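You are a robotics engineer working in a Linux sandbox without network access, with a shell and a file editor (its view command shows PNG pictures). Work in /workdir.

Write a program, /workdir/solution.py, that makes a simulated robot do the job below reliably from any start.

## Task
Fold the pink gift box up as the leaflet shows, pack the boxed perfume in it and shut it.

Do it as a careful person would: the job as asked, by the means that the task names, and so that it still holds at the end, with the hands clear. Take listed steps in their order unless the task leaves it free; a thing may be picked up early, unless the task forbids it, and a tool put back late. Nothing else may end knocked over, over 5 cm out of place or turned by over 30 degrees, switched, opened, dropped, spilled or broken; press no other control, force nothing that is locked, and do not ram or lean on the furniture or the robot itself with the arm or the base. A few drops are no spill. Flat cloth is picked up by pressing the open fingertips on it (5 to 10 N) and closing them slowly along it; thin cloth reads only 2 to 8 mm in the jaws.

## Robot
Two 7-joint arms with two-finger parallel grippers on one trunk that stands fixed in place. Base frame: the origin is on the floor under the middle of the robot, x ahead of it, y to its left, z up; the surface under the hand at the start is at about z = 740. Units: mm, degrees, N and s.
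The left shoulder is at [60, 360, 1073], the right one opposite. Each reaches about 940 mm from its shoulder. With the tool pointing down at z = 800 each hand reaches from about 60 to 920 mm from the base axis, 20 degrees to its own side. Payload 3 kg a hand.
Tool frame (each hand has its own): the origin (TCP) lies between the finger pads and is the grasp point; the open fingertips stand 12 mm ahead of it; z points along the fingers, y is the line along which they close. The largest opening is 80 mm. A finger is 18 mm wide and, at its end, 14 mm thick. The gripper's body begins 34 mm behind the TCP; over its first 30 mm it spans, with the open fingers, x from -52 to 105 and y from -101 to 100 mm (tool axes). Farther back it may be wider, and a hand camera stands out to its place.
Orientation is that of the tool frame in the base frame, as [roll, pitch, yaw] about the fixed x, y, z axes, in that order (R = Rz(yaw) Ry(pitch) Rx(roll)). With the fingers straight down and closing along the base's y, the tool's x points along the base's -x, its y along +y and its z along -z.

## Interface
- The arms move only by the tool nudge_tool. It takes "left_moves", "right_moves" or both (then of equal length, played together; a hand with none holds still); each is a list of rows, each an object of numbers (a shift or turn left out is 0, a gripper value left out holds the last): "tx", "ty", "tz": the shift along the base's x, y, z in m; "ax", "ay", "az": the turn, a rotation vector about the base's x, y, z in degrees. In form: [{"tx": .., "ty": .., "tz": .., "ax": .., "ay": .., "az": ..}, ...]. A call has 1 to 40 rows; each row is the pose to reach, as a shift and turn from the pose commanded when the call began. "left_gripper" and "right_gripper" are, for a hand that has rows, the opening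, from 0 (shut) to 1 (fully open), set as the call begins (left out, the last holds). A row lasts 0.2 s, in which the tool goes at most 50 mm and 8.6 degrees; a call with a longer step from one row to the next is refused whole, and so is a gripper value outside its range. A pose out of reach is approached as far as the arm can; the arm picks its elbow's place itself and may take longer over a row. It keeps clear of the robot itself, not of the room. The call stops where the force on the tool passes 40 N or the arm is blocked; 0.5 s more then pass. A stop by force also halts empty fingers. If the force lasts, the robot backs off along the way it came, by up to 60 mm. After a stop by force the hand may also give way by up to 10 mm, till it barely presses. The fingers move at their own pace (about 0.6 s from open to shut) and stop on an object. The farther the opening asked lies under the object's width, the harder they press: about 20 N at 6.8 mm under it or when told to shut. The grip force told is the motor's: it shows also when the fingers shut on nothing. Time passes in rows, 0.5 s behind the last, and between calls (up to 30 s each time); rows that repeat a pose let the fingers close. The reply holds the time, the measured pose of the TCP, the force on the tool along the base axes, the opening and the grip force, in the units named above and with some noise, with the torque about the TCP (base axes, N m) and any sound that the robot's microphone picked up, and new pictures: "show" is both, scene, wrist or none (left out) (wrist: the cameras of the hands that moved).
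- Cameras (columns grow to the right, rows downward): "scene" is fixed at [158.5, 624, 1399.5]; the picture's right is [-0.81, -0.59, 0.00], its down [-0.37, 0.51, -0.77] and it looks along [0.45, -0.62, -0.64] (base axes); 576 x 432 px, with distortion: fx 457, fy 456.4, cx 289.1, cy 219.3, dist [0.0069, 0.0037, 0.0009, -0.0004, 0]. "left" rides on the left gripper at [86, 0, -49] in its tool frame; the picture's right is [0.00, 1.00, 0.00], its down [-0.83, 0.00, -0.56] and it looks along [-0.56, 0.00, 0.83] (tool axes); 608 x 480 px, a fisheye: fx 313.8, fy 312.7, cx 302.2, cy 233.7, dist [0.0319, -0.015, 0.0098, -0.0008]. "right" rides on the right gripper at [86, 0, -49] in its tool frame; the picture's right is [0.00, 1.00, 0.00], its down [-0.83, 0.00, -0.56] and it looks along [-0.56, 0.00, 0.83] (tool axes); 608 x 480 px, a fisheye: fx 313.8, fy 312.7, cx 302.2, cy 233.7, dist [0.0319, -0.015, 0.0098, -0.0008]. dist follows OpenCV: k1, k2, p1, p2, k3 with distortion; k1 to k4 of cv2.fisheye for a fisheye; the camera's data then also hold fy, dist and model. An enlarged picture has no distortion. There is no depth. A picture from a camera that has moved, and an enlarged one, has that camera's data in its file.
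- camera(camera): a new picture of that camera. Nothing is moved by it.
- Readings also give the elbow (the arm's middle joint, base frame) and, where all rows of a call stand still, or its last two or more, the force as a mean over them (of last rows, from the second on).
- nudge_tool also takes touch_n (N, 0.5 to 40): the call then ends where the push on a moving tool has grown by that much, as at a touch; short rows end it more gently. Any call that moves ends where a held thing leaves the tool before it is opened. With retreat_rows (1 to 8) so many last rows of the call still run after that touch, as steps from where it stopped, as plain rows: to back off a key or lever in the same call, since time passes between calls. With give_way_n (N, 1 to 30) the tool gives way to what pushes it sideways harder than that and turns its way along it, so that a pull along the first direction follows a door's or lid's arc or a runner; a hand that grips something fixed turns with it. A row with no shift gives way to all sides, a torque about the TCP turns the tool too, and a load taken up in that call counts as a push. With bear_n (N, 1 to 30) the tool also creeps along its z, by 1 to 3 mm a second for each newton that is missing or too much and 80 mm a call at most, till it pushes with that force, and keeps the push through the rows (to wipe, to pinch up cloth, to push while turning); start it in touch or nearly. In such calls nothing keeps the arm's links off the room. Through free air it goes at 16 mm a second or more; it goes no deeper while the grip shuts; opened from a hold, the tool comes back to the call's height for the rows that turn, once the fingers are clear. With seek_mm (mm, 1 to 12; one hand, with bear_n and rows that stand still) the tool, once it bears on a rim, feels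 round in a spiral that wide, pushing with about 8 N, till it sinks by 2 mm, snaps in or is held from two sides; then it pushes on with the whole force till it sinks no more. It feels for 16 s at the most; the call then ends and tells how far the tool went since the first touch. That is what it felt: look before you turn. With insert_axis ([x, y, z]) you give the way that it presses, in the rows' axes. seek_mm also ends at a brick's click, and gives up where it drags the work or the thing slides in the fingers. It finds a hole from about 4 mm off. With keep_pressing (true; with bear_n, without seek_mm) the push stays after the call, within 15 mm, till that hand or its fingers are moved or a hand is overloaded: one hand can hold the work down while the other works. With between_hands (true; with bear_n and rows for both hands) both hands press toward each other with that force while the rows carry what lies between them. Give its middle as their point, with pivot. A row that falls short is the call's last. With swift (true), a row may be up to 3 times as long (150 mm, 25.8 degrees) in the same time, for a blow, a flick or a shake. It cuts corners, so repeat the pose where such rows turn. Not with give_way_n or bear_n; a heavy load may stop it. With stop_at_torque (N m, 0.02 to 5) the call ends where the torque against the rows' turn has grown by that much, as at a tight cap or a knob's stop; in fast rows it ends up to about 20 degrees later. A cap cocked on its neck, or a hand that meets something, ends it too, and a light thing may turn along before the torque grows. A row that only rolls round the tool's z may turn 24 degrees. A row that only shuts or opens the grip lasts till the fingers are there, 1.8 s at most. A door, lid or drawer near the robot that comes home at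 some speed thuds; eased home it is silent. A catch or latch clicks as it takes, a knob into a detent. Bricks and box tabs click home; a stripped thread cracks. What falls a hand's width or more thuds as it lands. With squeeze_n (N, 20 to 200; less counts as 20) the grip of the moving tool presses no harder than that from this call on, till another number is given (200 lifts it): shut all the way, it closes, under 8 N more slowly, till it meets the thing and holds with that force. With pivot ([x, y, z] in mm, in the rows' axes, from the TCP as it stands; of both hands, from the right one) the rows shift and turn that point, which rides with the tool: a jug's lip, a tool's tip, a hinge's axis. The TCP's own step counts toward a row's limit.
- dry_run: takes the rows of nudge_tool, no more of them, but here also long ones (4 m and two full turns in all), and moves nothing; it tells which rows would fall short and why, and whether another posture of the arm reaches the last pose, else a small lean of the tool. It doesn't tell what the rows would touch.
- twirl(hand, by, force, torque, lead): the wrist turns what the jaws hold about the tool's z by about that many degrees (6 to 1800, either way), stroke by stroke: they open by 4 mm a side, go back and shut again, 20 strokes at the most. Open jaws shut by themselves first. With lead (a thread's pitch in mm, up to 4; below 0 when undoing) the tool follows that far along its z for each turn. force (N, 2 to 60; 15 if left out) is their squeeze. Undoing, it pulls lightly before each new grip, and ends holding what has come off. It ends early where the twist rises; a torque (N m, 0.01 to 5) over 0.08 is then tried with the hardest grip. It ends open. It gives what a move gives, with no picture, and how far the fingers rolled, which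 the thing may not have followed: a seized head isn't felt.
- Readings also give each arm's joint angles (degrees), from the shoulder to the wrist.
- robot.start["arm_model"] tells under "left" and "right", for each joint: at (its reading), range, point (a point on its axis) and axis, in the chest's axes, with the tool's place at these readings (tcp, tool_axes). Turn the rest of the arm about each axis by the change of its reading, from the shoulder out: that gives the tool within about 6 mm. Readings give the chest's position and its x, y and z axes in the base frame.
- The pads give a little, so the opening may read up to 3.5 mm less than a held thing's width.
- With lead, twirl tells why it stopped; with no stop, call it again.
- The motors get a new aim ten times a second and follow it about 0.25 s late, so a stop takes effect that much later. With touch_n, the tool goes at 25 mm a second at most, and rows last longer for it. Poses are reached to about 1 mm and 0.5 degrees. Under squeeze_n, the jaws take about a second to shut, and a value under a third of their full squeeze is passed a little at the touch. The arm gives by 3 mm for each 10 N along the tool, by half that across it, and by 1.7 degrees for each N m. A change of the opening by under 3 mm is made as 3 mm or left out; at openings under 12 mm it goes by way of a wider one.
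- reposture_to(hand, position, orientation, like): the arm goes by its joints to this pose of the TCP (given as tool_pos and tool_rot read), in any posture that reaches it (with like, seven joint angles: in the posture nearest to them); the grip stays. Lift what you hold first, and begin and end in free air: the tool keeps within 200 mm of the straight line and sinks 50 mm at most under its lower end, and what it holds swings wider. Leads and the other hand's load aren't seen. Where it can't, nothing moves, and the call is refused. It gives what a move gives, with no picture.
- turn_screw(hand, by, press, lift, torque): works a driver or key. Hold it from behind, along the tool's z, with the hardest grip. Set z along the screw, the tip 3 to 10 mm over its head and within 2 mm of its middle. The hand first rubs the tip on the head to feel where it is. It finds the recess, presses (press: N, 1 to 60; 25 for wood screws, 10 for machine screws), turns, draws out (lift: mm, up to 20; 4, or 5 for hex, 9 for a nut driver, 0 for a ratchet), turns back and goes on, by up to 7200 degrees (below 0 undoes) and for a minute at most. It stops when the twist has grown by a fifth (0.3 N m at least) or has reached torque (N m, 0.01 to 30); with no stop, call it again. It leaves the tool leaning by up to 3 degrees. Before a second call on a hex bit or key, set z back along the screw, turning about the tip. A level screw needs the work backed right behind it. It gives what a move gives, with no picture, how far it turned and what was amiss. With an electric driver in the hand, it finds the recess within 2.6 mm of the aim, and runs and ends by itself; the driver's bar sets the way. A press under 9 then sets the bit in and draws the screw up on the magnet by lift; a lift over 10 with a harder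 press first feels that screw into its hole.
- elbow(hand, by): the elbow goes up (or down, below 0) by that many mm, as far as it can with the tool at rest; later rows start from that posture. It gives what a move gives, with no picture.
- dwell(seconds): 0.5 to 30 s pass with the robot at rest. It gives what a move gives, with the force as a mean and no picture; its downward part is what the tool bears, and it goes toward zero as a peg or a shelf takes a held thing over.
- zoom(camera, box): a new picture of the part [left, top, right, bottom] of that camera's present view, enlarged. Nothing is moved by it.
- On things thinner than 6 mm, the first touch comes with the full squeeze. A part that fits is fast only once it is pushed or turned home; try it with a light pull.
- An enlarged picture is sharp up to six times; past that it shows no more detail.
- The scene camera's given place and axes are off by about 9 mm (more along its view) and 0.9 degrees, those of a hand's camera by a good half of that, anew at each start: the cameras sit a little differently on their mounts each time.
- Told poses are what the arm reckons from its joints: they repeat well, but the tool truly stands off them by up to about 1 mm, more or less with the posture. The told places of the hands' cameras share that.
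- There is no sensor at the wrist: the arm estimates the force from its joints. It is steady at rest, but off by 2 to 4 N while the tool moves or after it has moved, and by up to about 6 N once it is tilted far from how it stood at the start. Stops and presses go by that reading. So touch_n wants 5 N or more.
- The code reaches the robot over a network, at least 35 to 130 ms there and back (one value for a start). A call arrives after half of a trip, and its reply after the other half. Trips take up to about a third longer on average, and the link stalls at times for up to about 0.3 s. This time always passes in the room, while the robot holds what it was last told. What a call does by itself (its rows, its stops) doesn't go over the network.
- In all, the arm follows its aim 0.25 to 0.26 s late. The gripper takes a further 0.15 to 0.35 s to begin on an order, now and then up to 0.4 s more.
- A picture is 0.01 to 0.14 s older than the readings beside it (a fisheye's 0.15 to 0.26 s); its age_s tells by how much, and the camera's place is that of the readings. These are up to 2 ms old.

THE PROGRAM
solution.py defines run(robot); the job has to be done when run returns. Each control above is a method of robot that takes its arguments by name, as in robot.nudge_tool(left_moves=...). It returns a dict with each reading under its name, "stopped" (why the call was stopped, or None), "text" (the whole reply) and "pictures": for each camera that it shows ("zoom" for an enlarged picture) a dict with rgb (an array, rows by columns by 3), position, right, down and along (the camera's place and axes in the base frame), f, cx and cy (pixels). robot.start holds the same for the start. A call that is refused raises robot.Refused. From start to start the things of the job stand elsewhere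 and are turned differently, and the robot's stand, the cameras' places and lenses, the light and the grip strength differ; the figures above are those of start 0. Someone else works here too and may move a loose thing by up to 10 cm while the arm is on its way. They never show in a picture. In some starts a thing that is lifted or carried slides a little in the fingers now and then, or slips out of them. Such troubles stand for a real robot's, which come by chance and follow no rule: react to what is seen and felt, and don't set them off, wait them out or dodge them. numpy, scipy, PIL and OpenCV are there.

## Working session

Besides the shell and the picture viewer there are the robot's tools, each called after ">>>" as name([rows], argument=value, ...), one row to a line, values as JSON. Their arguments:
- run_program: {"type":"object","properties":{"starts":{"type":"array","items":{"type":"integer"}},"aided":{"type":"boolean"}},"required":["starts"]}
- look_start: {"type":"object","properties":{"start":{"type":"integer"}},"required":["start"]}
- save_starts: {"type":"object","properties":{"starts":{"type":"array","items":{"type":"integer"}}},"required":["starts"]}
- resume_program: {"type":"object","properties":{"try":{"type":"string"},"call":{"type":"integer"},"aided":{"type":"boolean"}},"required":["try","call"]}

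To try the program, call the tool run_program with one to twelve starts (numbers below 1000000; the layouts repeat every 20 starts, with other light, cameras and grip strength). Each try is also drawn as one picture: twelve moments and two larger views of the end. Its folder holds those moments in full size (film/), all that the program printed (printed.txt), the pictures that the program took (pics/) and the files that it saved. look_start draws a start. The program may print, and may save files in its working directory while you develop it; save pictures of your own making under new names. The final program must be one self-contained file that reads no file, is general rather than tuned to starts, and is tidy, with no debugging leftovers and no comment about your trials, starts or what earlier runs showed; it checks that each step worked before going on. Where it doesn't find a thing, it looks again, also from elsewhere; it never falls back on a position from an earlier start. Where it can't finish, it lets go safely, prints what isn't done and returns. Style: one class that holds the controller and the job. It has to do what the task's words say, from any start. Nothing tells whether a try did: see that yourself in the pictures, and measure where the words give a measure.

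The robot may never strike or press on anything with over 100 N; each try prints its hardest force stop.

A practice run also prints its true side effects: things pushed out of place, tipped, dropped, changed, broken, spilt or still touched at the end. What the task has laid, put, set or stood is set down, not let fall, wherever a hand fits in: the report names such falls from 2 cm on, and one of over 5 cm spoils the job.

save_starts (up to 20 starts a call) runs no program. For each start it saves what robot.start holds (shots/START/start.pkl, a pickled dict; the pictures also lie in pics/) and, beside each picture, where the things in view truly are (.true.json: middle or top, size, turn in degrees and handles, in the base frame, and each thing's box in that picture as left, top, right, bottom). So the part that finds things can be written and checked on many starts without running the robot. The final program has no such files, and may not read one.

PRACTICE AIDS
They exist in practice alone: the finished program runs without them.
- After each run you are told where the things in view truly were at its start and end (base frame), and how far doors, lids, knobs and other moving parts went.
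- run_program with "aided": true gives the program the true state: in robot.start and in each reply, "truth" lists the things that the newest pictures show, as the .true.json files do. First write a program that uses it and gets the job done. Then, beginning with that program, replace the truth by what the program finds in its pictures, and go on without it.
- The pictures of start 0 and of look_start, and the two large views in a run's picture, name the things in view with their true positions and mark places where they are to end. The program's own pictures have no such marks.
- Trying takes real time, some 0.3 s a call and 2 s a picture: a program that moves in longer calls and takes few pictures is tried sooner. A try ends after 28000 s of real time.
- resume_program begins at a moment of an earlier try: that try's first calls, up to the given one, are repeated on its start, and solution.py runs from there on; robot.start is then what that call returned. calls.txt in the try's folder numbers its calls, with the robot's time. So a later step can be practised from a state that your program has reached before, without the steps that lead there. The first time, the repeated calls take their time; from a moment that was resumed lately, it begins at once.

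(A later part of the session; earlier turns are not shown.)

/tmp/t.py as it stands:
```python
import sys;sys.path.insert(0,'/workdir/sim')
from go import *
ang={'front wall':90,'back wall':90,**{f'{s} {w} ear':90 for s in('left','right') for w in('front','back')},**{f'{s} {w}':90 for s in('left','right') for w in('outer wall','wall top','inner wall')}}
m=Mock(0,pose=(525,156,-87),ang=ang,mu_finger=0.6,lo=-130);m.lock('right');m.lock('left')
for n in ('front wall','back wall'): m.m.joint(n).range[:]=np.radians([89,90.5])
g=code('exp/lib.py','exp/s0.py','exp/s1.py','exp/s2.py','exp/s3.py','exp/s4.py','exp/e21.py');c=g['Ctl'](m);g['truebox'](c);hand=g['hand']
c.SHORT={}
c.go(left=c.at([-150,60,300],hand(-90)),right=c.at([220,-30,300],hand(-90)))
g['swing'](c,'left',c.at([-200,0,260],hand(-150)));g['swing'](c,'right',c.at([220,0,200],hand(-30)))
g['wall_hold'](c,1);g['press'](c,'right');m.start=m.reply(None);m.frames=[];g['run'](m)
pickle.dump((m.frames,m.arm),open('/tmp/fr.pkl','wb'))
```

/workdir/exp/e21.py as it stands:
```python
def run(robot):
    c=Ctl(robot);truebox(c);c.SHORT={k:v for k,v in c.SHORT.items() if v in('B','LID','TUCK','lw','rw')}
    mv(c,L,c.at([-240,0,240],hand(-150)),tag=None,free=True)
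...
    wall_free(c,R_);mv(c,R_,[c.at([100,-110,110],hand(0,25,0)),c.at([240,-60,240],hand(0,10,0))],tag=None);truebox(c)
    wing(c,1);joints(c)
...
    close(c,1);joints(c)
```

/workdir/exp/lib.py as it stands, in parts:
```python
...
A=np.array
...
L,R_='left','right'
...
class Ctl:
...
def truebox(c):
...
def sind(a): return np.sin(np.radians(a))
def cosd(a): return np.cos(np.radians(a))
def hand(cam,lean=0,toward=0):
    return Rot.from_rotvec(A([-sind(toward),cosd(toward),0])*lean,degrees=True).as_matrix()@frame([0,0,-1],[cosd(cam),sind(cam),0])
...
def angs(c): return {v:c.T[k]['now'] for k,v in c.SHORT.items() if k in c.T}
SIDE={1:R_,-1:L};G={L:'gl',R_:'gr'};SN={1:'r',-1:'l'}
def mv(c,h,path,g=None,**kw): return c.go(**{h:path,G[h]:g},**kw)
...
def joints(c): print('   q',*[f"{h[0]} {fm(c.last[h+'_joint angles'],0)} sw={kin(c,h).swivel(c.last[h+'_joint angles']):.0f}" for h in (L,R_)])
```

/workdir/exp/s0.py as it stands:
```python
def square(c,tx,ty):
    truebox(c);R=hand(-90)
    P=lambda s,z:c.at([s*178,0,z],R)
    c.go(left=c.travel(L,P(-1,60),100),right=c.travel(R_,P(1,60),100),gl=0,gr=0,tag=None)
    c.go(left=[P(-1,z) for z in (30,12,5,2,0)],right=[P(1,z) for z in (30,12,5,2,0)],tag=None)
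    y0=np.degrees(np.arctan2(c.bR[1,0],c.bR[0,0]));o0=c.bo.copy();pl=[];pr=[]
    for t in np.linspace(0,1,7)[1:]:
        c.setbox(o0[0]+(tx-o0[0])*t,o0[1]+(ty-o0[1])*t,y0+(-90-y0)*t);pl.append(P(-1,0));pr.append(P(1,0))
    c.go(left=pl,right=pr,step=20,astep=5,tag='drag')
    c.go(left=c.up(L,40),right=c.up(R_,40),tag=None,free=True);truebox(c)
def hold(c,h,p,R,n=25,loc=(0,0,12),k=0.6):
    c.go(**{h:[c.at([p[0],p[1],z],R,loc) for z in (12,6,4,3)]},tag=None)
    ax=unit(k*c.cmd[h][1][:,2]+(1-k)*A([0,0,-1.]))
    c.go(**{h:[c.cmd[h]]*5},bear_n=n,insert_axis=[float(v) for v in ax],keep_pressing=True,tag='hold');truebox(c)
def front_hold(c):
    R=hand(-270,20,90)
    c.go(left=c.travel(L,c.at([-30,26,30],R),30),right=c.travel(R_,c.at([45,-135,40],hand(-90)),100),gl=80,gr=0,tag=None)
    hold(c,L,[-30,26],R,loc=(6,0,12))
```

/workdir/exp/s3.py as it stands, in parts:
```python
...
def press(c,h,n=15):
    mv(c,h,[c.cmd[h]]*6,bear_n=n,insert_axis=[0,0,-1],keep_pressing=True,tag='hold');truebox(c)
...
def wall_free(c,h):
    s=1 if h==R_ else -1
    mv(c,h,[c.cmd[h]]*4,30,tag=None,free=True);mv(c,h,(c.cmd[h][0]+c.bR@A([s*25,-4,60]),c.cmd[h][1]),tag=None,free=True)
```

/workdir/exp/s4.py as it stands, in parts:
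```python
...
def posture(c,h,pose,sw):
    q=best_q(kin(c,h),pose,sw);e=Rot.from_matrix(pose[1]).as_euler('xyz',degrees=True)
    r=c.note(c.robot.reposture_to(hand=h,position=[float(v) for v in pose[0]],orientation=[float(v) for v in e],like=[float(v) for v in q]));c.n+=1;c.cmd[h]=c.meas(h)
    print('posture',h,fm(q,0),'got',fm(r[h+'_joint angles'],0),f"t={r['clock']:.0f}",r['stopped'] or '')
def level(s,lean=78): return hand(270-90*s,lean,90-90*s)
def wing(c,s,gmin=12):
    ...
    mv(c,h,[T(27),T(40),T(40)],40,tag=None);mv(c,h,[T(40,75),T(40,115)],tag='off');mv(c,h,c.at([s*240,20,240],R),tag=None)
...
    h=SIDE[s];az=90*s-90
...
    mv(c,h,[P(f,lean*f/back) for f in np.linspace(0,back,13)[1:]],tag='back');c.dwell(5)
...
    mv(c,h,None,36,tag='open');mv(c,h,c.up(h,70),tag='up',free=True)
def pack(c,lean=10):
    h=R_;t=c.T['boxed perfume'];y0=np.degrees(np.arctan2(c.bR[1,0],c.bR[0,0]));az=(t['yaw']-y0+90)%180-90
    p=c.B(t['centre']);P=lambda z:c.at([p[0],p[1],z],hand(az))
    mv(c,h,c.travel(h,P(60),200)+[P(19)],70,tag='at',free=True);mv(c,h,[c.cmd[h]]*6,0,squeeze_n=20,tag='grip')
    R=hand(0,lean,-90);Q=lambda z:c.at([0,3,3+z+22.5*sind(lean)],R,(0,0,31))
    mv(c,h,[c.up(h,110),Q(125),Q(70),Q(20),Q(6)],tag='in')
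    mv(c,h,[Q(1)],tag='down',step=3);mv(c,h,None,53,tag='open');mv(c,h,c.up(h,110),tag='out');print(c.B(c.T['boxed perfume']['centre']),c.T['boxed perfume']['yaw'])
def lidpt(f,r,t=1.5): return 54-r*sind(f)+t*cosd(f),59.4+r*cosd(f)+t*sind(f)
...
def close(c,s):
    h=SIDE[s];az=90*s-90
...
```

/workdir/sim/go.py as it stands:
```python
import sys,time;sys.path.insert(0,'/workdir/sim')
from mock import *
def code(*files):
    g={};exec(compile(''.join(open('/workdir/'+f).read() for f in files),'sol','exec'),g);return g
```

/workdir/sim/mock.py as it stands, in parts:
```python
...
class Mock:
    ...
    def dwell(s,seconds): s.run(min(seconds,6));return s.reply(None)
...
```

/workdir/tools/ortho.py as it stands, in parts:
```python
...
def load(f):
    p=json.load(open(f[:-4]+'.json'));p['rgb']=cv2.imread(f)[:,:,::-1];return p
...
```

```bash
cd /workdir && python - <<'E'
s=open('exp/s4.py').read()
i=s.index('def mid_hold');j=s.index('def pack');k=s.index('def lidpt')
new='''def rim_hold(c,s,n=28):
    h=SIDE[s];R=level(s);P=lambda z,u=84:c.at([s*u,-8,z],R,(-8.7,0,12))
    mv(c,h,[P(110,130),P(85,100),P(70),P(64),P(61.5)],58,tag=None,free=True);press(c,h,n)
def flap(c,s,back=94,lean=33):
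    h=SIDE[s];az=90*s-90
    def P(f,l=0,r=30): return c.at([0,54+104.7*sind(f)-r*sind(l),59.4+104.7*cosd(f)+r*cosd(l)],hand(az,l,-90))
    mv(c,h,c.travel(h,P(0,0,90),250)+[P(0)],40,tag='flap',free=True);mv(c,h,None,0,squeeze_n=40,tag='pinch')
    mv(c,h,[P(f,lean*f/back) for f in np.linspace(0,back,13)[1:]],tag='back');c.dwell(5)
    mv(c,h,[P(f,l) for f,l in ((82,30),(70,27),(58,25))],tag='ease')
    mv(c,h,None,36,tag='open');mv(c,h,c.up(h,70),tag='up',free=True)
'''
cl='''def lidpt(f,r,t=1.5): return 54-r*sind(f)+t*cosd(f),59.4+r*cosd(f)+t*sind(f)
def flappt(f,th,r,t=1.5):
    y,z=lidpt(f,104.7,0);return y-r*sind(f+th)+t*cosd(f+th),z+r*cosd(f+th)+t*sind(f+th)
def close(c,s):
    h=SIDE[s];az=90*s-90
    P=lambda y,z,l,g=80:c.at([0,y,z],hand(az,l,90),(0,-s*g/2,12))
    def S(f,dy=0,dz=0,l=20):
        y,z=lidpt(f,104.7,0);d=np.interp(f,[-50,-20,0],[4,12,20]);return P(y+2+dy+d*sind(l)*0,z-d+dz,l)
    f0=angs(c)['LID']
    mv(c,h,c.travel(h,S(f0,15,60),230)+[S(f0,15)],80,tag='behind',free=True)
    mv(c,h,[S(f,l=np.interp(f,[-30,0],[20,0])) for f in np.linspace(f0,0,9)],tag='up')
    mv(c,h,[P(*lidpt(f,r),l) for f,r,l in ((8,82,0),(16,80,0),(24,78,-4),(32,76,-8),(40,74,-12),(48,72,-15))],tag='48')
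    def V(f,th):
        a=A(lidpt(f,72));b=A(flappt(f,th,32));d=a-b;g=np.hypot(*d);return P(*a,-np.degrees(np.arctan2(d[1],d[0])),g),g
    for th in (80,95,110):
        p,g=V(48,th);mv(c,h,[p]*3,g,tag=f'th{th} g{g:.0f}')
    mv(c,h,[V(f,110)[0] for f in (52,56,60,64,68,71)],tag='71',step=10)
    l=-np.degrees(np.arctan2(*(A(lidpt(71,72))-flappt(71,110,32))[::-1]));print(l)
    for g,l in ((g+8,l+8),(g+16,l+16),(g+24,l+24)): mv(c,h,[P(*lidpt(71,72),l,g)]*2,g,tag=f'open{g:.0f}')
    mv(c,h,[P(*lidpt(f,r),l,g) for f,r,l in ((75,76,-8),(80,80,-3),(84,84,0),(88,86,0))],tag='88')
    mv(c,h,[c.cmd[h]]*10,bear_n=15,insert_axis=[0,0,-1],tag='press');mv(c,h,c.up(h,70),tag='off',free=True);c.dwell(3)
'''
open('exp/s4.py','w').write(s[:i]+new+s[j:k]+cl)
open('exp/e21.py','w').write('''def run(robot):
    c=Ctl(robot);truebox(c);c.SHORT={k:v for k,v in c.SHORT.items() if v in('B','LID','TUCK','lw','rw')}
    mv(c,L,c.at([-240,0,240],hand(-150)),tag=None,free=True)
    wing(c,-1);rim_hold(c,-1);joints(c)
    wall_free(c,R_);mv(c,R_,[c.at([100,-110,110],hand(0,25,0)),c.at([240,-60,240],hand(0,10,0))],tag=None);truebox(c)
    wing(c,1);joints(c)
    posture(c,R_,c.at([220,40,300],hand(0)),25)
    flap(c,1);joints(c);truebox(c)
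    pack(c);joints(c);truebox(c)
    close(c,1);joints(c)
''')
E
time python /tmp/t.py 2>&1 | cut -c1-210
```

```text
[1]  t=2 L p=-150,60,312 e=0.0,-0.0,-0.0 F=0,0,0 o=80 R p=220,-30,312 e=0.0,0.0,0.0 F=0,0,0 o=80 |  | 525,156,741 -87 0
swing left -97,53,106,137,-53,73,-17 got -97,53,106,137,-53,73,-17 t=5 
swing right -42,54,85,119,-59,70,7 got -42,54,85,119,-59,70,7 t=8 
[5] pinch t=12 R p=53,-54,44 e=-0.0,-0.0,-0.0 F=-0,-0,-0 o=3 |  | 525,156,741 -87 0
[6] hold t=14 R p=53,-54,44 e=0.0,0.0,0.0 F=-0,-0,15 o=3 |  | 525,156,742 -87 0
posture left -58,20,30,125,56,89,37 got -58,20,30,125,56,89,37 t=19 
    !! {'touch right cable / right lid wing': '', 'touch lid / right body': ''}
[4] w75 t=24 L p=-104,48,112 e=-1.4,0.3,-0.0 F=-5,1,-0 o=40 | B=91 LID=1 lw=69 | 526,156,742 -87 1
[5] w130 t=26 L p=-73,48,112 e=-2.3,0.6,0.2 F=-8,2,1 o=40 | B=91 LID=1 lw=121 rw=-1 | 527,154,743 -89 1
    !! {'touch right cable / right lid wing': ''}
[6] 27 t=28 L p=-66,44,112 e=-2.6,0.9,0.5 F=-9,3,2 o=27 | B=92 LID=1 lw=129 rw=-2 | 528,153,743 -89 1
[7] sq t=29 L p=-65,51,112 e=-1.8,0.5,0.0 F=-6,2,0 o=15 | B=91 lw=148 rw=-1 | 528,153,743 -90 1
[8] dwell t=33 L p=-65,51,112 e=-1.8,0.6,0.0 F=-6,2,-0 o=15 R p=54,-54,44 e=0.9,0.2,0.3 F=3,1,15 o=4 | B=91 LID=-1 lw=149 rw=-1 | 527,153,743 -90 1
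    !! {'touch right cable / right lid wing': ''}
[10] off t=35 L p=-129,36,112 e=0.0,-0.0,-0.0 F=0,0,0 o=40 | B=90 lw=87 rw=-1 | 525,155,742 -88 0
[13] hold t=41 L p=-94,-8,72 e=0.0,0.0,0.0 F=0,1,28 o=58 | B=90 lw=87 rw=-1 | 525,155,741 -88 0
   q l -45,42,35,132,65,62,20 sw=24 r -22,78,65,114,-85,38,-6 sw=67
posture right -23,18,34,129,83,68,38 got -23,18,34,129,83,68,38 t=49 
[19] w75 t=54 R p=104,48,112 e=1.6,0.2,0.3 F=6,1,1 o=40 | B=91 LID=5 lw=87 rw=63 | 525,155,744 -88 2
[20] w130 t=56 R p=73,48,113 e=2.6,-0.1,1.1 F=9,-0,4 o=40 | B=91 LID=5 lw=87 rw=126 | 525,155,745 -87 2
[21] 27 t=58 R p=65,43,112 e=1.8,-0.1,0.4 F=6,-0,1 o=27 | B=91 LID=1 lw=87 rw=136 | 525,155,745 -87 2
[22] sq t=59 R p=65,50,112 e=1.5,-0.1,0.3 F=5,-0,1 o=14 | B=90 LID=-1 lw=87 rw=153 | 525,155,744 -87 2
[23] dwell t=63 L p=-96,-9,72 e=-1.9,-0.7,0.0 F=-6,-2,28 o=58 R p=65,50,112 e=1.3,-0.0,0.1 F=4,-0,0 o=14 | B=90 LID=-1 TUCK=1 lw=87 rw=154 | 525,155,744 -87 2
[25] off t=65 R p=129,36,112 e=-0.0,-0.0,-0.0 F=0,0,0 o=40 | B=90 lw=87 rw=91 | 525,155,742 -87 0
   q l -46,42,35,132,65,62,20 sw=24 r -25,20,37,128,82,66,37 sw=12
posture right -35,25,73,109,-26,66,-45 got -35,25,73,109,-26,66,-45 t=70 
[28] flap t=72 R p=-0,54,206 e=-0.0,0.0,0.0 F=0,0,0 o=40 | B=90 lw=87 rw=91 | 525,155,742 -87 0
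[29] pinch t=74 R p=-0,54,206 e=-0.0,-0.0,-0.0 F=0,0,0 o=3 | B=90 lw=87 rw=91 | 525,155,742 -87 0
[30] back t=77 R p=-0,137,89 e=-0.2,1.5,1.5 F=-1,5,5 o=3 | B=88 LID=-91 TUCK=126 lw=87 rw=91 | 524,155,741 -87 0
[31] dwell t=82 L p=-94,-10,72 e=0.0,-1.5,0.0 F=0,-4,28 o=58 R p=0,136,88 e=0.1,0.9,0.9 F=0,3,3 o=3 | B=88 LID=-92 TUCK=126 lw=87 rw=91 | 524,155,741 -87 0
[32] ease t=83 R p=0,125,153 e=0.1,0.0,0.2 F=0,0,1 o=3 | B=89 LID=-57 TUCK=83 lw=87 rw=91 | 524,155,742 -87 0
[33] open t=84 R p=0,125,153 e=0.0,-0.0,-0.0 F=0,0,0 o=36 | B=89 LID=-53 TUCK=72 lw=87 rw=91 | 524,155,742 -87 0
[34] up t=85 R p=0,125,223 e=0.0,-0.0,-0.0 F=0,0,0 o=36 | B=89 LID=-52 TUCK=72 lw=87 rw=91 | 524,155,742 -87 0
   q l -46,42,35,132,65,62,20 sw=24 r 15,49,41,78,-60,54,-18 sw=30
[35] at t=89 R p=322,43,31 e=0.0,0.0,0.0 F=0,0,0 o=70 | B=89 LID=-52 TUCK=72 lw=87 rw=91 | 524,155,742 -87 0
[36] grip t=91 R p=322,43,31 e=0.0,-0.0,-0.0 F=0,-0,0 o=45 | B=89 LID=-52 TUCK=72 lw=87 rw=91 | 524,155,742 -87 0
[37] in t=95 R p=-0,-2,43 e=-0.0,0.0,-0.3 F=-0,-0,-1 o=45 | B=89 LID=-52 TUCK=72 lw=87 rw=91 | 524,155,742 -87 0
[38] down t=96 R p=-0,-2,38 e=-0.0,0.0,-0.3 F=-0,-0,-1 o=45 | B=89 LID=-52 TUCK=72 lw=87 rw=91 | 524,155,742 -87 0
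[39] open t=97 R p=-0,-2,39 e=-0.0,0.1,0.1 F=-0,1,1 o=53 | B=89 LID=-52 TUCK=72 lw=87 rw=91 | 524,155,741 -87 0
[40] out t=99 R p=0,-2,148 e=0.0,-0.0,-0.0 F=0,0,0 o=53 | B=89 LID=-52 TUCK=72 lw=87 rw=91 | 524,155,741 -87 0
[-0.1  1.8 19. ] 92.5543776488814
   q l -46,42,35,132,65,62,20 sw=24 r 13,45,44,97,-49,51,-14 sw=29
    !! {'right unreachable': '41 1 [ 37.  81.  12.  12.  -0. 103. -52.]'}
[41] behind t=101 R p=0,120,144 e=0.0,-0.0,-0.0 F=0,0,0 o=80 | B=89 LID=-52 TUCK=72 lw=87 rw=91 | 524,155,741 -87 0
[42] up t=104 R p=0,16,156 e=0.0,0.4,0.4 F=0,1,1 o=80 | B=92 LID=-3 TUCK=70 lw=87 rw=91 | 524,155,741 -88 0
[43] 48 t=105 R p=0,-40,111 e=0.0,-0.0,1.3 F=0,-0,5 o=80 | B=91 LID=45 TUCK=69 lw=88 rw=91 | 524,155,741 -88 0
[44] th80 g51 t=107 R p=-0,-25,128 e=-0.0,-0.9,6.6 F=0,-3,23 o=72 | B=89 LID=40 TUCK=64 lw=88 rw=91 | 524,155,741 -88 0
[45] th95 g46 t=108 R p=-0,-23,124 e=-0.0,-0.5,5.5 F=0,-2,19 o=68 | B=88 LID=41 TUCK=74 lw=88 rw=91 | 524,155,741 -87 0
[46] th110 g40 t=109 R p=-0,-21,121 e=-0.1,-0.3,4.6 F=-0,-1,16 o=64 | B=88 LID=40 TUCK=85 lw=88 rw=91 | 524,155,741 -87 0
[47] 71 t=111 R p=-0,-38,87 e=-0.0,-1.2,4.1 F=-0,-4,14 o=63 | B=87 LID=63 TUCK=86 lw=88 rw=91 | 524,155,741 -87 0
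-35.169743426587715
[48] open48 t=112 R p=0,-41,88 e=0.0,-1.2,4.2 F=0,-4,15 o=69 | B=87 LID=65 TUCK=73 lw=88 rw=91 | 524,155,741 -87 0
[49] open56 t=113 R p=0,-45,91 e=0.0,-1.2,4.2 F=0,-4,15 o=74 | B=87 LID=67 TUCK=60 lw=88 rw=91 | 524,155,741 -87 0
[50] open64 t=114 R p=0,-48,94 e=0.1,-1.2,4.0 F=0,-4,14 o=78 | B=87 LID=68 TUCK=45 lw=88 rw=91 | 524,155,741 -87 0
[51] 88 t=116 R p=0,-65,77 e=0.2,-1.4,1.6 F=1,-5,5 o=67 | B=88 LID=89 TUCK=-11 lw=88 rw=91 | 524,155,741 -87 0
[52] press t=119 R p=0,-65,73 e=0.0,0.0,0.0 F=1,-5,15 o=66 | B=88 LID=92 TUCK=-15 lw=88 rw=91 | 524,155,741 -87 0
[53] off t=120 R p=-0,-64,138 e=-0.1,1.4,-4.1 F=-0,-0,1 o=64 | B=91 LID=51 TUCK=10 lw=88 rw=91 | 524,155,741 -87 0
[54] dwell t=123 L p=-95,-8,72 e=-0.0,-1.1,0.0 F=0,-3,28 o=58 R p=-0,-64,138 e=-0.0,0.0,0.0 F=-0,-0,1 o=64 | B=91 LID=51 TUCK=10 lw=88 rw=91 | 524,155,741 -87 0
   q l -46,42,35,132,65,62,20 sw=24 r 40,32,13,104,-10,44,-34 sw=7
real	0m33.426s
user	0m33.406s
sys	0m0.095s
```

```bash
cd /workdir && python - <<'E'
s=open('exp/s4.py').read()
k=s.index('def close')
cl='''def close(c,s):
    h=SIDE[s];az=90*s-90
    P=lambda y,z,l,g=80:c.at([0,y,z],hand(az,l,90),(0,-s*g/2,12))
    def S(f,dy=0,dz=0,l=12):
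        y,z=lidpt(f,104.7,0);d=np.interp(f,[-50,-20,0],[2,10,18]);return P(y+2+dy,z-d+dz,l)
    f0=angs(c)['LID']
    mv(c,h,c.travel(h,S(f0,15,60,0),190)+[S(f0,15)],80,tag='behind',free=True)
    mv(c,h,[S(f,l=np.interp(f,[-30,0],[12,0])) for f in np.linspace(f0,0,9)],tag='up')
    mv(c,h,[P(*lidpt(f,r),0) for f,r in ((8,86),(16,86),(24,86),(32,87),(39,88),(46,90),(53,91))],tag='53')
    mv(c,h,[P(*lidpt(53,91),0,g) for g in (70,55,46,46)],46,tag='g46')
    def V(f,g=40,r=68): return P(*lidpt(f,r),39-f,g)
    mv(c,h,[P(*lidpt(53,r),l,46) for r,l in ((88,-8),(84,-14),(78,-16),(73,-15))],tag='lean')
    mv(c,h,[V(54)]*3,40,tag='V')
    mv(c,h,[V(f) for f in (57,60,63,66,69,71)],tag='71',step=10)
    mv(c,h,[P(*lidpt(71,r),l,g) for r,l,g in ((68,-26,44),(70,-20,54),(72,-14,64),(74,-8,70),(76,-4,70))],70,tag='open')
    mv(c,h,[P(*lidpt(f,r),0,70) for f,r in ((75,80),(80,85),(84,90),(88,94))],tag='88')
    mv(c,h,[c.cmd[h]]*10,bear_n=15,insert_axis=[0,0,-1],tag='press');mv(c,h,c.up(h,70),tag='off',free=True);c.dwell(3)
'''
open('exp/s4.py','w').write(s[:k]+cl)
E
time python /tmp/t.py 2>&1 | cut -c1-210 | tail -19
```

```text
[38] down t=96 R p=-0,-2,38 e=-0.0,0.0,-0.3 F=-0,-0,-1 o=45 | B=89 LID=-52 TUCK=72 lw=87 rw=91 | 524,155,742 -87 0
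[39] open t=97 R p=-0,-2,39 e=-0.0,0.1,0.1 F=-0,1,1 o=53 | B=89 LID=-52 TUCK=72 lw=87 rw=91 | 524,155,741 -87 0
[40] out t=99 R p=0,-2,148 e=0.0,-0.0,-0.0 F=0,0,0 o=53 | B=89 LID=-52 TUCK=72 lw=87 rw=91 | 524,155,741 -87 0
[-0.1  1.8 19. ] 92.5543776488814
   q l -46,42,35,132,65,62,20 sw=24 r 13,45,44,97,-49,51,-14 sw=29
    !! {'right unreachable': '5 0 [ 37.  72.  11.  29.  -3.  88. -51.]'}
[41] behind t=101 R p=0,117,142 e=0.0,-0.0,-0.0 F=0,0,0 o=80 | B=89 LID=-52 TUCK=72 lw=87 rw=91 | 524,155,741 -87 0
[42] up t=103 R p=0,37,174 e=0.0,0.0,0.0 F=-0,1,1 o=80 STOP stopped in row 8 (right hand): the force on the tool passed its limit at 40 N | B=91 LID=-14 TUCK=71 lw=87 rw=91 | 524,155,741 -88 0
[43] 53 t=104 R p=0,17,174 e=0.0,0.0,0.0 F=1,1,-0 o=80 STOP stopped in row 1 (right hand): the force on the tool passed its limit at 40 N | B=91 LID=-11 TUCK=71 lw=87 rw=90 | 511,159,742 -93 0
[44] g46 t=104 R p=-2,3,174 e=0.0,0.0,0.0 F=-0,1,-0 o=52 STOP stopped in row 1 (right hand): the force on the tool passed its limit at 40 N | B=92 LID=3 TUCK=72 lw=87 rw=90 | 509,158,742 -93 0
[45] lean t=105 R p=-4,-18,167 e=0.0,0.0,0.0 F=-1,-2,12 o=51 STOP stopped in row 1 (right hand): the force on the tool passed its limit at 40 N | B=88 LID=20 TUCK=62 lw=87 rw=90 | 509,158,742 -93 0
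[46] V t=106 R p=-4,-20,166 e=0.0,0.0,0.0 F=-0,-2,10 o=51 STOP stopped in row 1 (right hand): the force on the tool passed its limit at 40 N | B=88 LID=22 TUCK=63 lw=87 rw=90 | 510,158,742 -93 0
[47] 71 t=107 R p=-4,-26,160 e=0.0,0.0,0.0 F=-0,-3,10 o=51 STOP stopped in row 2 (right hand): the force on the tool passed its limit at 40 N | B=85 LID=31 TUCK=60 lw=87 rw=90 | 512,157,742 -92 0
[48] open t=108 R p=-4,-29,156 e=0.0,0.0,0.0 F=1,-3,9 o=70 STOP stopped in row 1 (right hand): the force on the tool passed its limit at 40 N | B=85 LID=31 TUCK=61 lw=87 rw=90 | 518,157,742 -91 0
[49] 88 t=109 R p=-0,-72,77 e=-0.5,2.7,1.3 F=-1,6,14 o=71 | B=92 LID=86 TUCK=56 lw=87 rw=90 | 548,153,743 -90 1
[50] press t=112 R p=-0,-73,76 e=0.0,0.0,0.0 F=-1,4,14 o=71 | B=92 LID=87 TUCK=43 lw=88 rw=90 | 548,153,743 -90 2
[51] off t=113 R p=-0,-74,142 e=0.3,-1.2,-4.0 F=0,0,0 o=70 | B=91 LID=43 TUCK=62 lw=88 rw=90 | 545,153,741 -90 0
[52] dwell t=116 L p=-94,-9,73 e=0.3,-1.4,1.1 F=0,0,0 o=58 R p=-0,-74,142 e=-0.0,-0.0,0.0 F=-0,-0,0 o=70 | B=91 LID=42 TUCK=62 lw=87 rw=90 | 545,153,741 -90 0
   q l -46,41,35,132,65,62,20 sw=24 r 41,31,12,106,-8,44,-35 sw=6
real	0m33.990s
user	0m32.447s
sys	0m0.205s
```

```bash
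cd /workdir && sed -i 's/def rim_hold(c,s,n=28)/def rim_hold(c,s,n=22)/' exp/s4.py && time python /tmp/t.py 2>&1 | cut -c1-210 | tail -15
```

```text
    !! {'right near limit': '[ 40.  83.  10.   9.  -3.  98. -51.]', 'right unreachable': '237 60 [ 48.  99.   4.   6.  -6. 135. -50.]'}
[42] up t=103 R p=0,37,174 e=0.0,0.0,0.0 F=0,1,1 o=80 STOP stopped in row 8 (right hand): the force on the tool passed its limit at 40 N | B=91 LID=-14 TUCK=71 lw=87 rw=90 | 524,155,741 -88 0
    !! {'right unreachable': '228 67 [ 50.  99.   3.   6.  -7. 140. -50.]', 'arms close': (19, 7, 6)}
[43] 53 t=104 R p=0,17,174 e=0.0,0.0,0.0 F=1,1,-0 o=80 STOP stopped in row 1 (right hand): the force on the tool passed its limit at 40 N | B=91 LID=-11 TUCK=71 lw=87 rw=90 | 512,159,742 -93 0
[44] g46 t=104 R p=-1,3,174 e=0.0,0.0,0.0 F=-0,1,2 o=51 STOP stopped in row 1 (right hand): the force on the tool passed its limit at 40 N | B=92 LID=3 TUCK=72 lw=87 rw=90 | 509,158,741 -93 0
[45] lean t=105 R p=-3,-18,168 e=0.0,0.0,0.0 F=-1,-2,12 o=51 STOP stopped in row 1 (right hand): the force on the tool passed its limit at 40 N | B=88 LID=20 TUCK=62 lw=87 rw=90 | 509,158,742 -93 0
[46] V t=106 R p=-4,-20,166 e=0.0,0.0,0.0 F=-0,-2,10 o=51 STOP stopped in row 1 (right hand): the force on the tool passed its limit at 40 N | B=88 LID=21 TUCK=63 lw=87 rw=90 | 509,158,742 -93 0
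[47] 71 t=107 R p=-3,-26,160 e=0.0,0.0,0.0 F=4,-3,9 o=51 STOP stopped in row 2 (right hand): the force on the tool passed its limit at 40 N | B=86 LID=30 TUCK=61 lw=87 rw=90 | 512,157,742 -92 0
[48] open t=109 R p=-0,-53,93 e=-0.0,0.6,-2.1 F=-0,-1,2 o=70 | B=91 LID=72 TUCK=68 lw=88 rw=89 | 575,156,741 -88 0
    !! {'right unreachable': '131 69 [ 60.  99.   7.   6. -14. 143. -49.]', 'arms close': (-42, 7, 6), 'touch lid / right body': ''}
[49] 88 t=110 R p=-0,-74,74 e=-0.0,0.7,-2.3 F=-0,-1,2 o=70 | B=91 LID=62 TUCK=74 lw=88 rw=89 | 575,156,741 -88 0
[50] press t=113 R p=-0,-74,36 e=0.0,0.0,0.0 F=0,-1,3 o=70 | B=91 LID=84 TUCK=68 lw=88 rw=89 | 577,156,741 -87 0
[51] off t=114 R p=-0,-74,105 e=-0.0,0.3,-0.8 F=0,0,0 o=70 | B=90 LID=38 TUCK=71 lw=87 rw=89 | 578,156,741 -87 0
[52] dwell t=117 L p=-94,-8,72 e=0.0,-0.7,0.1 F=0,0,0 o=58 R p=-0,-74,105 e=0.0,-0.0,0.0 F=0,0,0 o=70 | B=88 LID=38 TUCK=71 lw=87 rw=89 | 578,157,742 -87 0
   q l -45,41,35,132,65,62,20 sw=24 r 57,99,4,6,-9,145,-46 sw=-176
real	0m37.413s
user	0m36.460s
sys	0m0.204s
```

```bash
cd /workdir && cat tools/room.py tools/plan_all.py tools/ortho.py tools/comfort.py; cat tools/poses.json | tr -d ' \n'; echo; python - <<'E'
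import json
for s in range(20):
    T={}
    for c in ('scene','left','right'):
        for t in json.load(open(f'shots/{s}/pics/000_{c}.true.json'))['things']: T[t['name']]=t
    print(s,[(k[:22],[round(x) for x in (v.get('centre') or v.get('top') or v.get('pivot'))[:2]],v.get('yaw')) for k,v in T.items() if not k.startswith('pink gift box ')])
E
```

```text
import json,pickle,numpy as np
P=json.load(open('tools/poses.json'))
for s in range(20):
    T={}
    for c in ('scene','left','right'):
        for t in json.load(open(f'shots/{s}/pics/000_{c}.true.json'))['things']: T[t['name']]=t
    if s==0: print([ (k,v.get('centre'),v.get('size')) for k,v in T.items() if not k.startswith('pink gift box ')])
    b=P[str(s)];p=T['boxed perfume'];lf=[v for k,v in T.items() if 'leaf' in k or 'instr' in k or 'sheet' in k]
    oth=[(k,v['centre'][:2]) for k,v in T.items() if not k.startswith('pink') and k!='boxed perfume' and v not in lf and 'centre' in v]
    near=min(oth,key=lambda o:np.hypot(o[1][0]-450,o[1][1]+100)) if oth else None
    d=pickle.load(open(f'shots/{s}/start.pkl','rb'))
    print(s,np.round(b).astype(int),'perf',np.round(p['centre'][:2]).astype(int),round(p['yaw']),'dy',round(b[1]-p['centre'][1]),'leaf',[(np.round(l['centre'][:2]).astype(int).tolist(),round(l['yaw'])) for l in lf],near,np.round(d['left_tool_pos']).astype(int),np.round(d['right_tool_pos']).astype(int),d['chest position'][2])
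import sys,pickle;sys.path.insert(0,'tools')
from ortho import *
from mont import mont
ims=[]
for s in range(20):
    d=pickle.load(open(f'shots/{s}/start.pkl','rb'));P=d['pictures']
    im=ortho([P['left'],P['right']],A([0,0,740.]),rz(-90),-650,500,150,1000,0.33,z=0)
    sc=ortho([P['scene']],A([0,0,740.]),rz(-90),-650,500,150,1000,0.33,z=0)
    k=im.sum(2)<25;im[k]=sc[k];im=im[:,:,::-1].copy()
    for x in (300,500,700,900): cv2.line(im,(0,int((1000-x)*.33)),(380,int((1000-x)*.33)),(255,255,0),1)
    for y in (-300,0,300): cv2.line(im,(int((650-y)*.33),0),(int((650-y)*.33),300),(255,255,0),1)
    cv2.putText(im,str(s),(5,25),0,0.9,(0,255,255),2);ims.append(im)
cv2.imwrite('view/a.png',mont(ims,5))
import sys,json,glob,numpy as np,cv2
sys.path.insert(0,'/workdir/exp')
from lib import *
def load(f):
    p=json.load(open(f[:-4]+'.json'));p['rgb']=cv2.imread(f)[:,:,::-1];return p
def ortho(pics,o,R,x0,x1,y0,y1,ppm,z=2.8):
    xs=np.arange(x0,x1,1/ppm);ys=np.arange(y1,y0,-1/ppm)
    X,Y=np.meshgrid(xs,ys);P=np.stack([X,Y,0*X+z],-1).reshape(-1,3)@R.T+o
    out=np.zeros(X.shape+(3,),np.float32);best=np.full(X.shape,-1e9)
    for p in pics:
        uv=project(p,P).astype(np.float32).reshape(*X.shape,2);h,w=p['rgb'].shape[:2]
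        m=np.minimum(np.minimum(uv[...,0],w-1-uv[...,0]),np.minimum(uv[...,1],h-1-uv[...,1]))
        im=cv2.remap(np.ascontiguousarray(p['rgb']),uv[...,0],uv[...,1],cv2.INTER_CUBIC)
        k=(m>best)&(m>0);out[k]=im[k];best[k]=m[k]
    return out.astype(np.uint8)
if __name__=='__main__':
    pics=[load(f) for f in sorted(glob.glob('runs/003_start0/pics/*zoom.png'))]
    im=ortho(pics,A([532.22,153.25,740]),rz(-79.64),-230,230,-130,290,4)[:,:,::-1].copy()
    cv2.imwrite('view/ortho_raw.png',im)
    for x in range(-220,230,20):
        cv2.line(im,((x+230)*4,0),((x+230)*4,12),(0,255,255),1);cv2.putText(im,str(x),((x+230)*4-14,26),0,0.4,(0,255,255),1)
    for y in range(-120,290,20):
        cv2.line(im,(0,(290-y)*4),(12,(290-y)*4),(0,255,255),1);cv2.putText(im,str(y),(14,(290-y)*4+4),0,0.4,(0,255,255),1)
    cv2.imwrite('view/ortho.png',im)
import sys;sys.path.insert(0,'/workdir/sim')
from go import *
g=code('exp/lib.py');globals().update({k:g[k] for k in('hand','rz','Kin','fm','sind','cosd')})
st=pickle.load(open('/workdir/shots/0/start.pkl','rb'));K={h:Kin(st['arm_model'][h],A([0,0,1073.]),1 if h=='right' else -1) for h in('left','right')}
def scan(h,box,tip,R,sws=(-15,0,15,30,45,60,75)):
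    k=K[h];Rw=rz(box[2])@R;p=A([box[0],box[1],740])+rz(box[2])@A(tip,float)-Rw@[0,0,12];o=[]
    for sw in sws:
        best=None
        for q5 in (-100,0,80):
            q=k.ik([-10,20+sw/2,10+sw,125,q5,60,0],p,Rw,sw,60);p1,R1,_,_=k.fk(q)
            if np.linalg.norm(p1-p)>2: continue
            if q[5]<0: q[4]+=180;q[5]*=-1;q[6]+=180;q=k.ik(q,p,Rw,sw)
            q[4]=(q[4]+180)%360-180;q[6]=(q[6]+225)%360-225;m=min(np.minimum(q-k.lo,k.hi-q).min(),q[5]-5)
            if best is None or m>best[0]: best=(m,q)
        o.append(f'{sw}:' +('--' if best is None else f'{best[0]:.0f}({best[1][4]:.0f},{best[1][5]:.0f},{best[1][6]:.0f})'))
    return ' '.join(o)
if __name__=='__main__':
    for box in ((500,70,-90),(540,70,-90),(520,160,-90),(520,0,-90)):
        print(box)
        for n,h,tip,R in (('wingL','left',(-50,30,114),hand(-180,65,-180)),('wingR','right',(50,30,114),hand(0,65,0)),('sideL','left',(-85,-29,46),hand(-90,40,-90)),('sideR','right',(85,-29,46),hand(-90,40,-90)),
            ('flapL','left',(-30,150,80),hand(-180,22,-90)),('flapR','right',(30,150,80),hand(0,22,-90)),('hookL','left',(-30,140,115),hand(-180,20,90)),('hookR','right',(30,140,115),hand(0,20,90))):
            print(' ',n,scan(h,box,tip,R,(-15,0,20,40,60,75)))
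{"0":[532.216125098473,153.25438946286025,-79.643568273105],"1":[475.73928966002165,266.82471193967785,-88.4407776155882],"2":[395.79213721832224,89.36853814476433,-117.76967301121917],"3":[446.95233561325847,86.89911603407896,-54.82353585251141],"4":[484.8152201827021,163.88547794718912,-66.90567544296968],"5":[533.6941578590378,6.99960600360988,-115.68030190493356],"6":[367.48370551015546,228.7397233183697,-74.1784238252294],"7":[430.94153563535417,167.6211641581265,-133.52247009864257],"8":[445.79124158072875,101.28766129017474,-71.92591520893693],"9":[587.3333248984657,192.05874888853654,-87.66446960472756],"10":[516.8169054934476,151.75540058560406,-43.64745784314989],"11":[493.2345890887989,186.16245023240137,-82.52481274839576],"12":[471.7830883442984,171.97861931946701,-40.88615991278266],"13":[387.1028335704037,72.26064175349536,-86.33281642729732],"14":[426.07574835331553,90.80713574833348,-113.07431977945383],"15":[437.8408365747712,256.2807749507545,-54.624558169597364],"16":[496.06098959198107,250.97555431996773,-137.78504055658442],"17":[596.9923179972452,159.0235709168242,-85.41735087369156],"18":[427.7680648693108,192.80913581998135,-121.78345173117246],"19":[394.21003919411083,106.35885278678899,-118.27390674267498]}
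0 [('pink gift box', [532, 153], -80.0), ('boxed perfume', [581, -165], 160.0)]
1 [('pink gift box', [476, 267], -88.0), ('boxed perfume', [526, -37], -68.0)]
2 [('pink gift box', [396, 89], -118.0), ('boxed perfume', [387, -276], 97.0), ('gift box leaflet', [822, 90], -85.0), ('purple pyjama top', [825, -364], None)]
3 [('pink gift box', [447, 87], -55.0), ('boxed perfume', [438, -158], 4.0)]
4 [('pink gift box', [485, 164], -67.0), ('boxed perfume', [530, -226], -30.0)]
5 [('pink gift box', [534, 7], -116.0), ('boxed perfume', [543, -266], -115.0), ('gift box leaflet', [913, 93], -82.0)]
6 [('pink gift box', [367, 229], -74.0), ('boxed perfume', [421, -158], -41.0)]
7 [('pink gift box', [431, 168], -133.0), ('boxed perfume', [458, -166], -88.0)]
8 [('pink gift box', [446, 101], -72.0), ('boxed perfume', [531, -172], 156.0)]
9 [('pink gift box', [587, 192], -88.0), ('boxed perfume', [520, -167], 61.0)]
10 [('pink gift box', [517, 152], -44.0), ('boxed perfume', [482, -271], -145.0)]
11 [('pink gift box', [493, 186], -82.0), ('boxed perfume', [564, -163], -72.0)]
12 [('pink gift box', [472, 172], -41.0), ('boxed perfume', [552, -180], 123.0)]
13 [('pink gift box', [387, 72], -86.0), ('boxed perfume', [418, -208], -101.0)]
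14 [('pink gift box', [426, 91], -113.0), ('boxed perfume', [439, -244], -170.0), ('purple pyjama top', [873, -328], None)]
15 [('pink gift box', [438, 256], -55.0), ('boxed perfume', [534, -200], -38.0)]
16 [('pink gift box', [496, 251], -138.0), ('boxed perfume', [490, -116], 56.0)]
17 [('pink gift box', [597, 159], -85.0), ('boxed perfume', [672, -133], 69.0)]
18 [('pink gift box', [428, 193], -122.0), ('boxed perfume', [497, -143], 41.0)]
19 [('pink gift box', [394, 106], -118.0), ('boxed perfume', [406, -233], 38.0), ('purple pyjama top', [857, -303], None), ('blue plug', [672, -480], -92.0), ('lit mirror', [796, -491], -92.0), ('blue lead', [566, -510], None)]
```

```bash
cd /workdir && python tools/plan_all.py && ./mk.sh exp/lib.py exp/s0.py exp/s1.py exp/s2.py exp/s3.py exp/s4.py exp/e21.py
```

```text
(no output)
```

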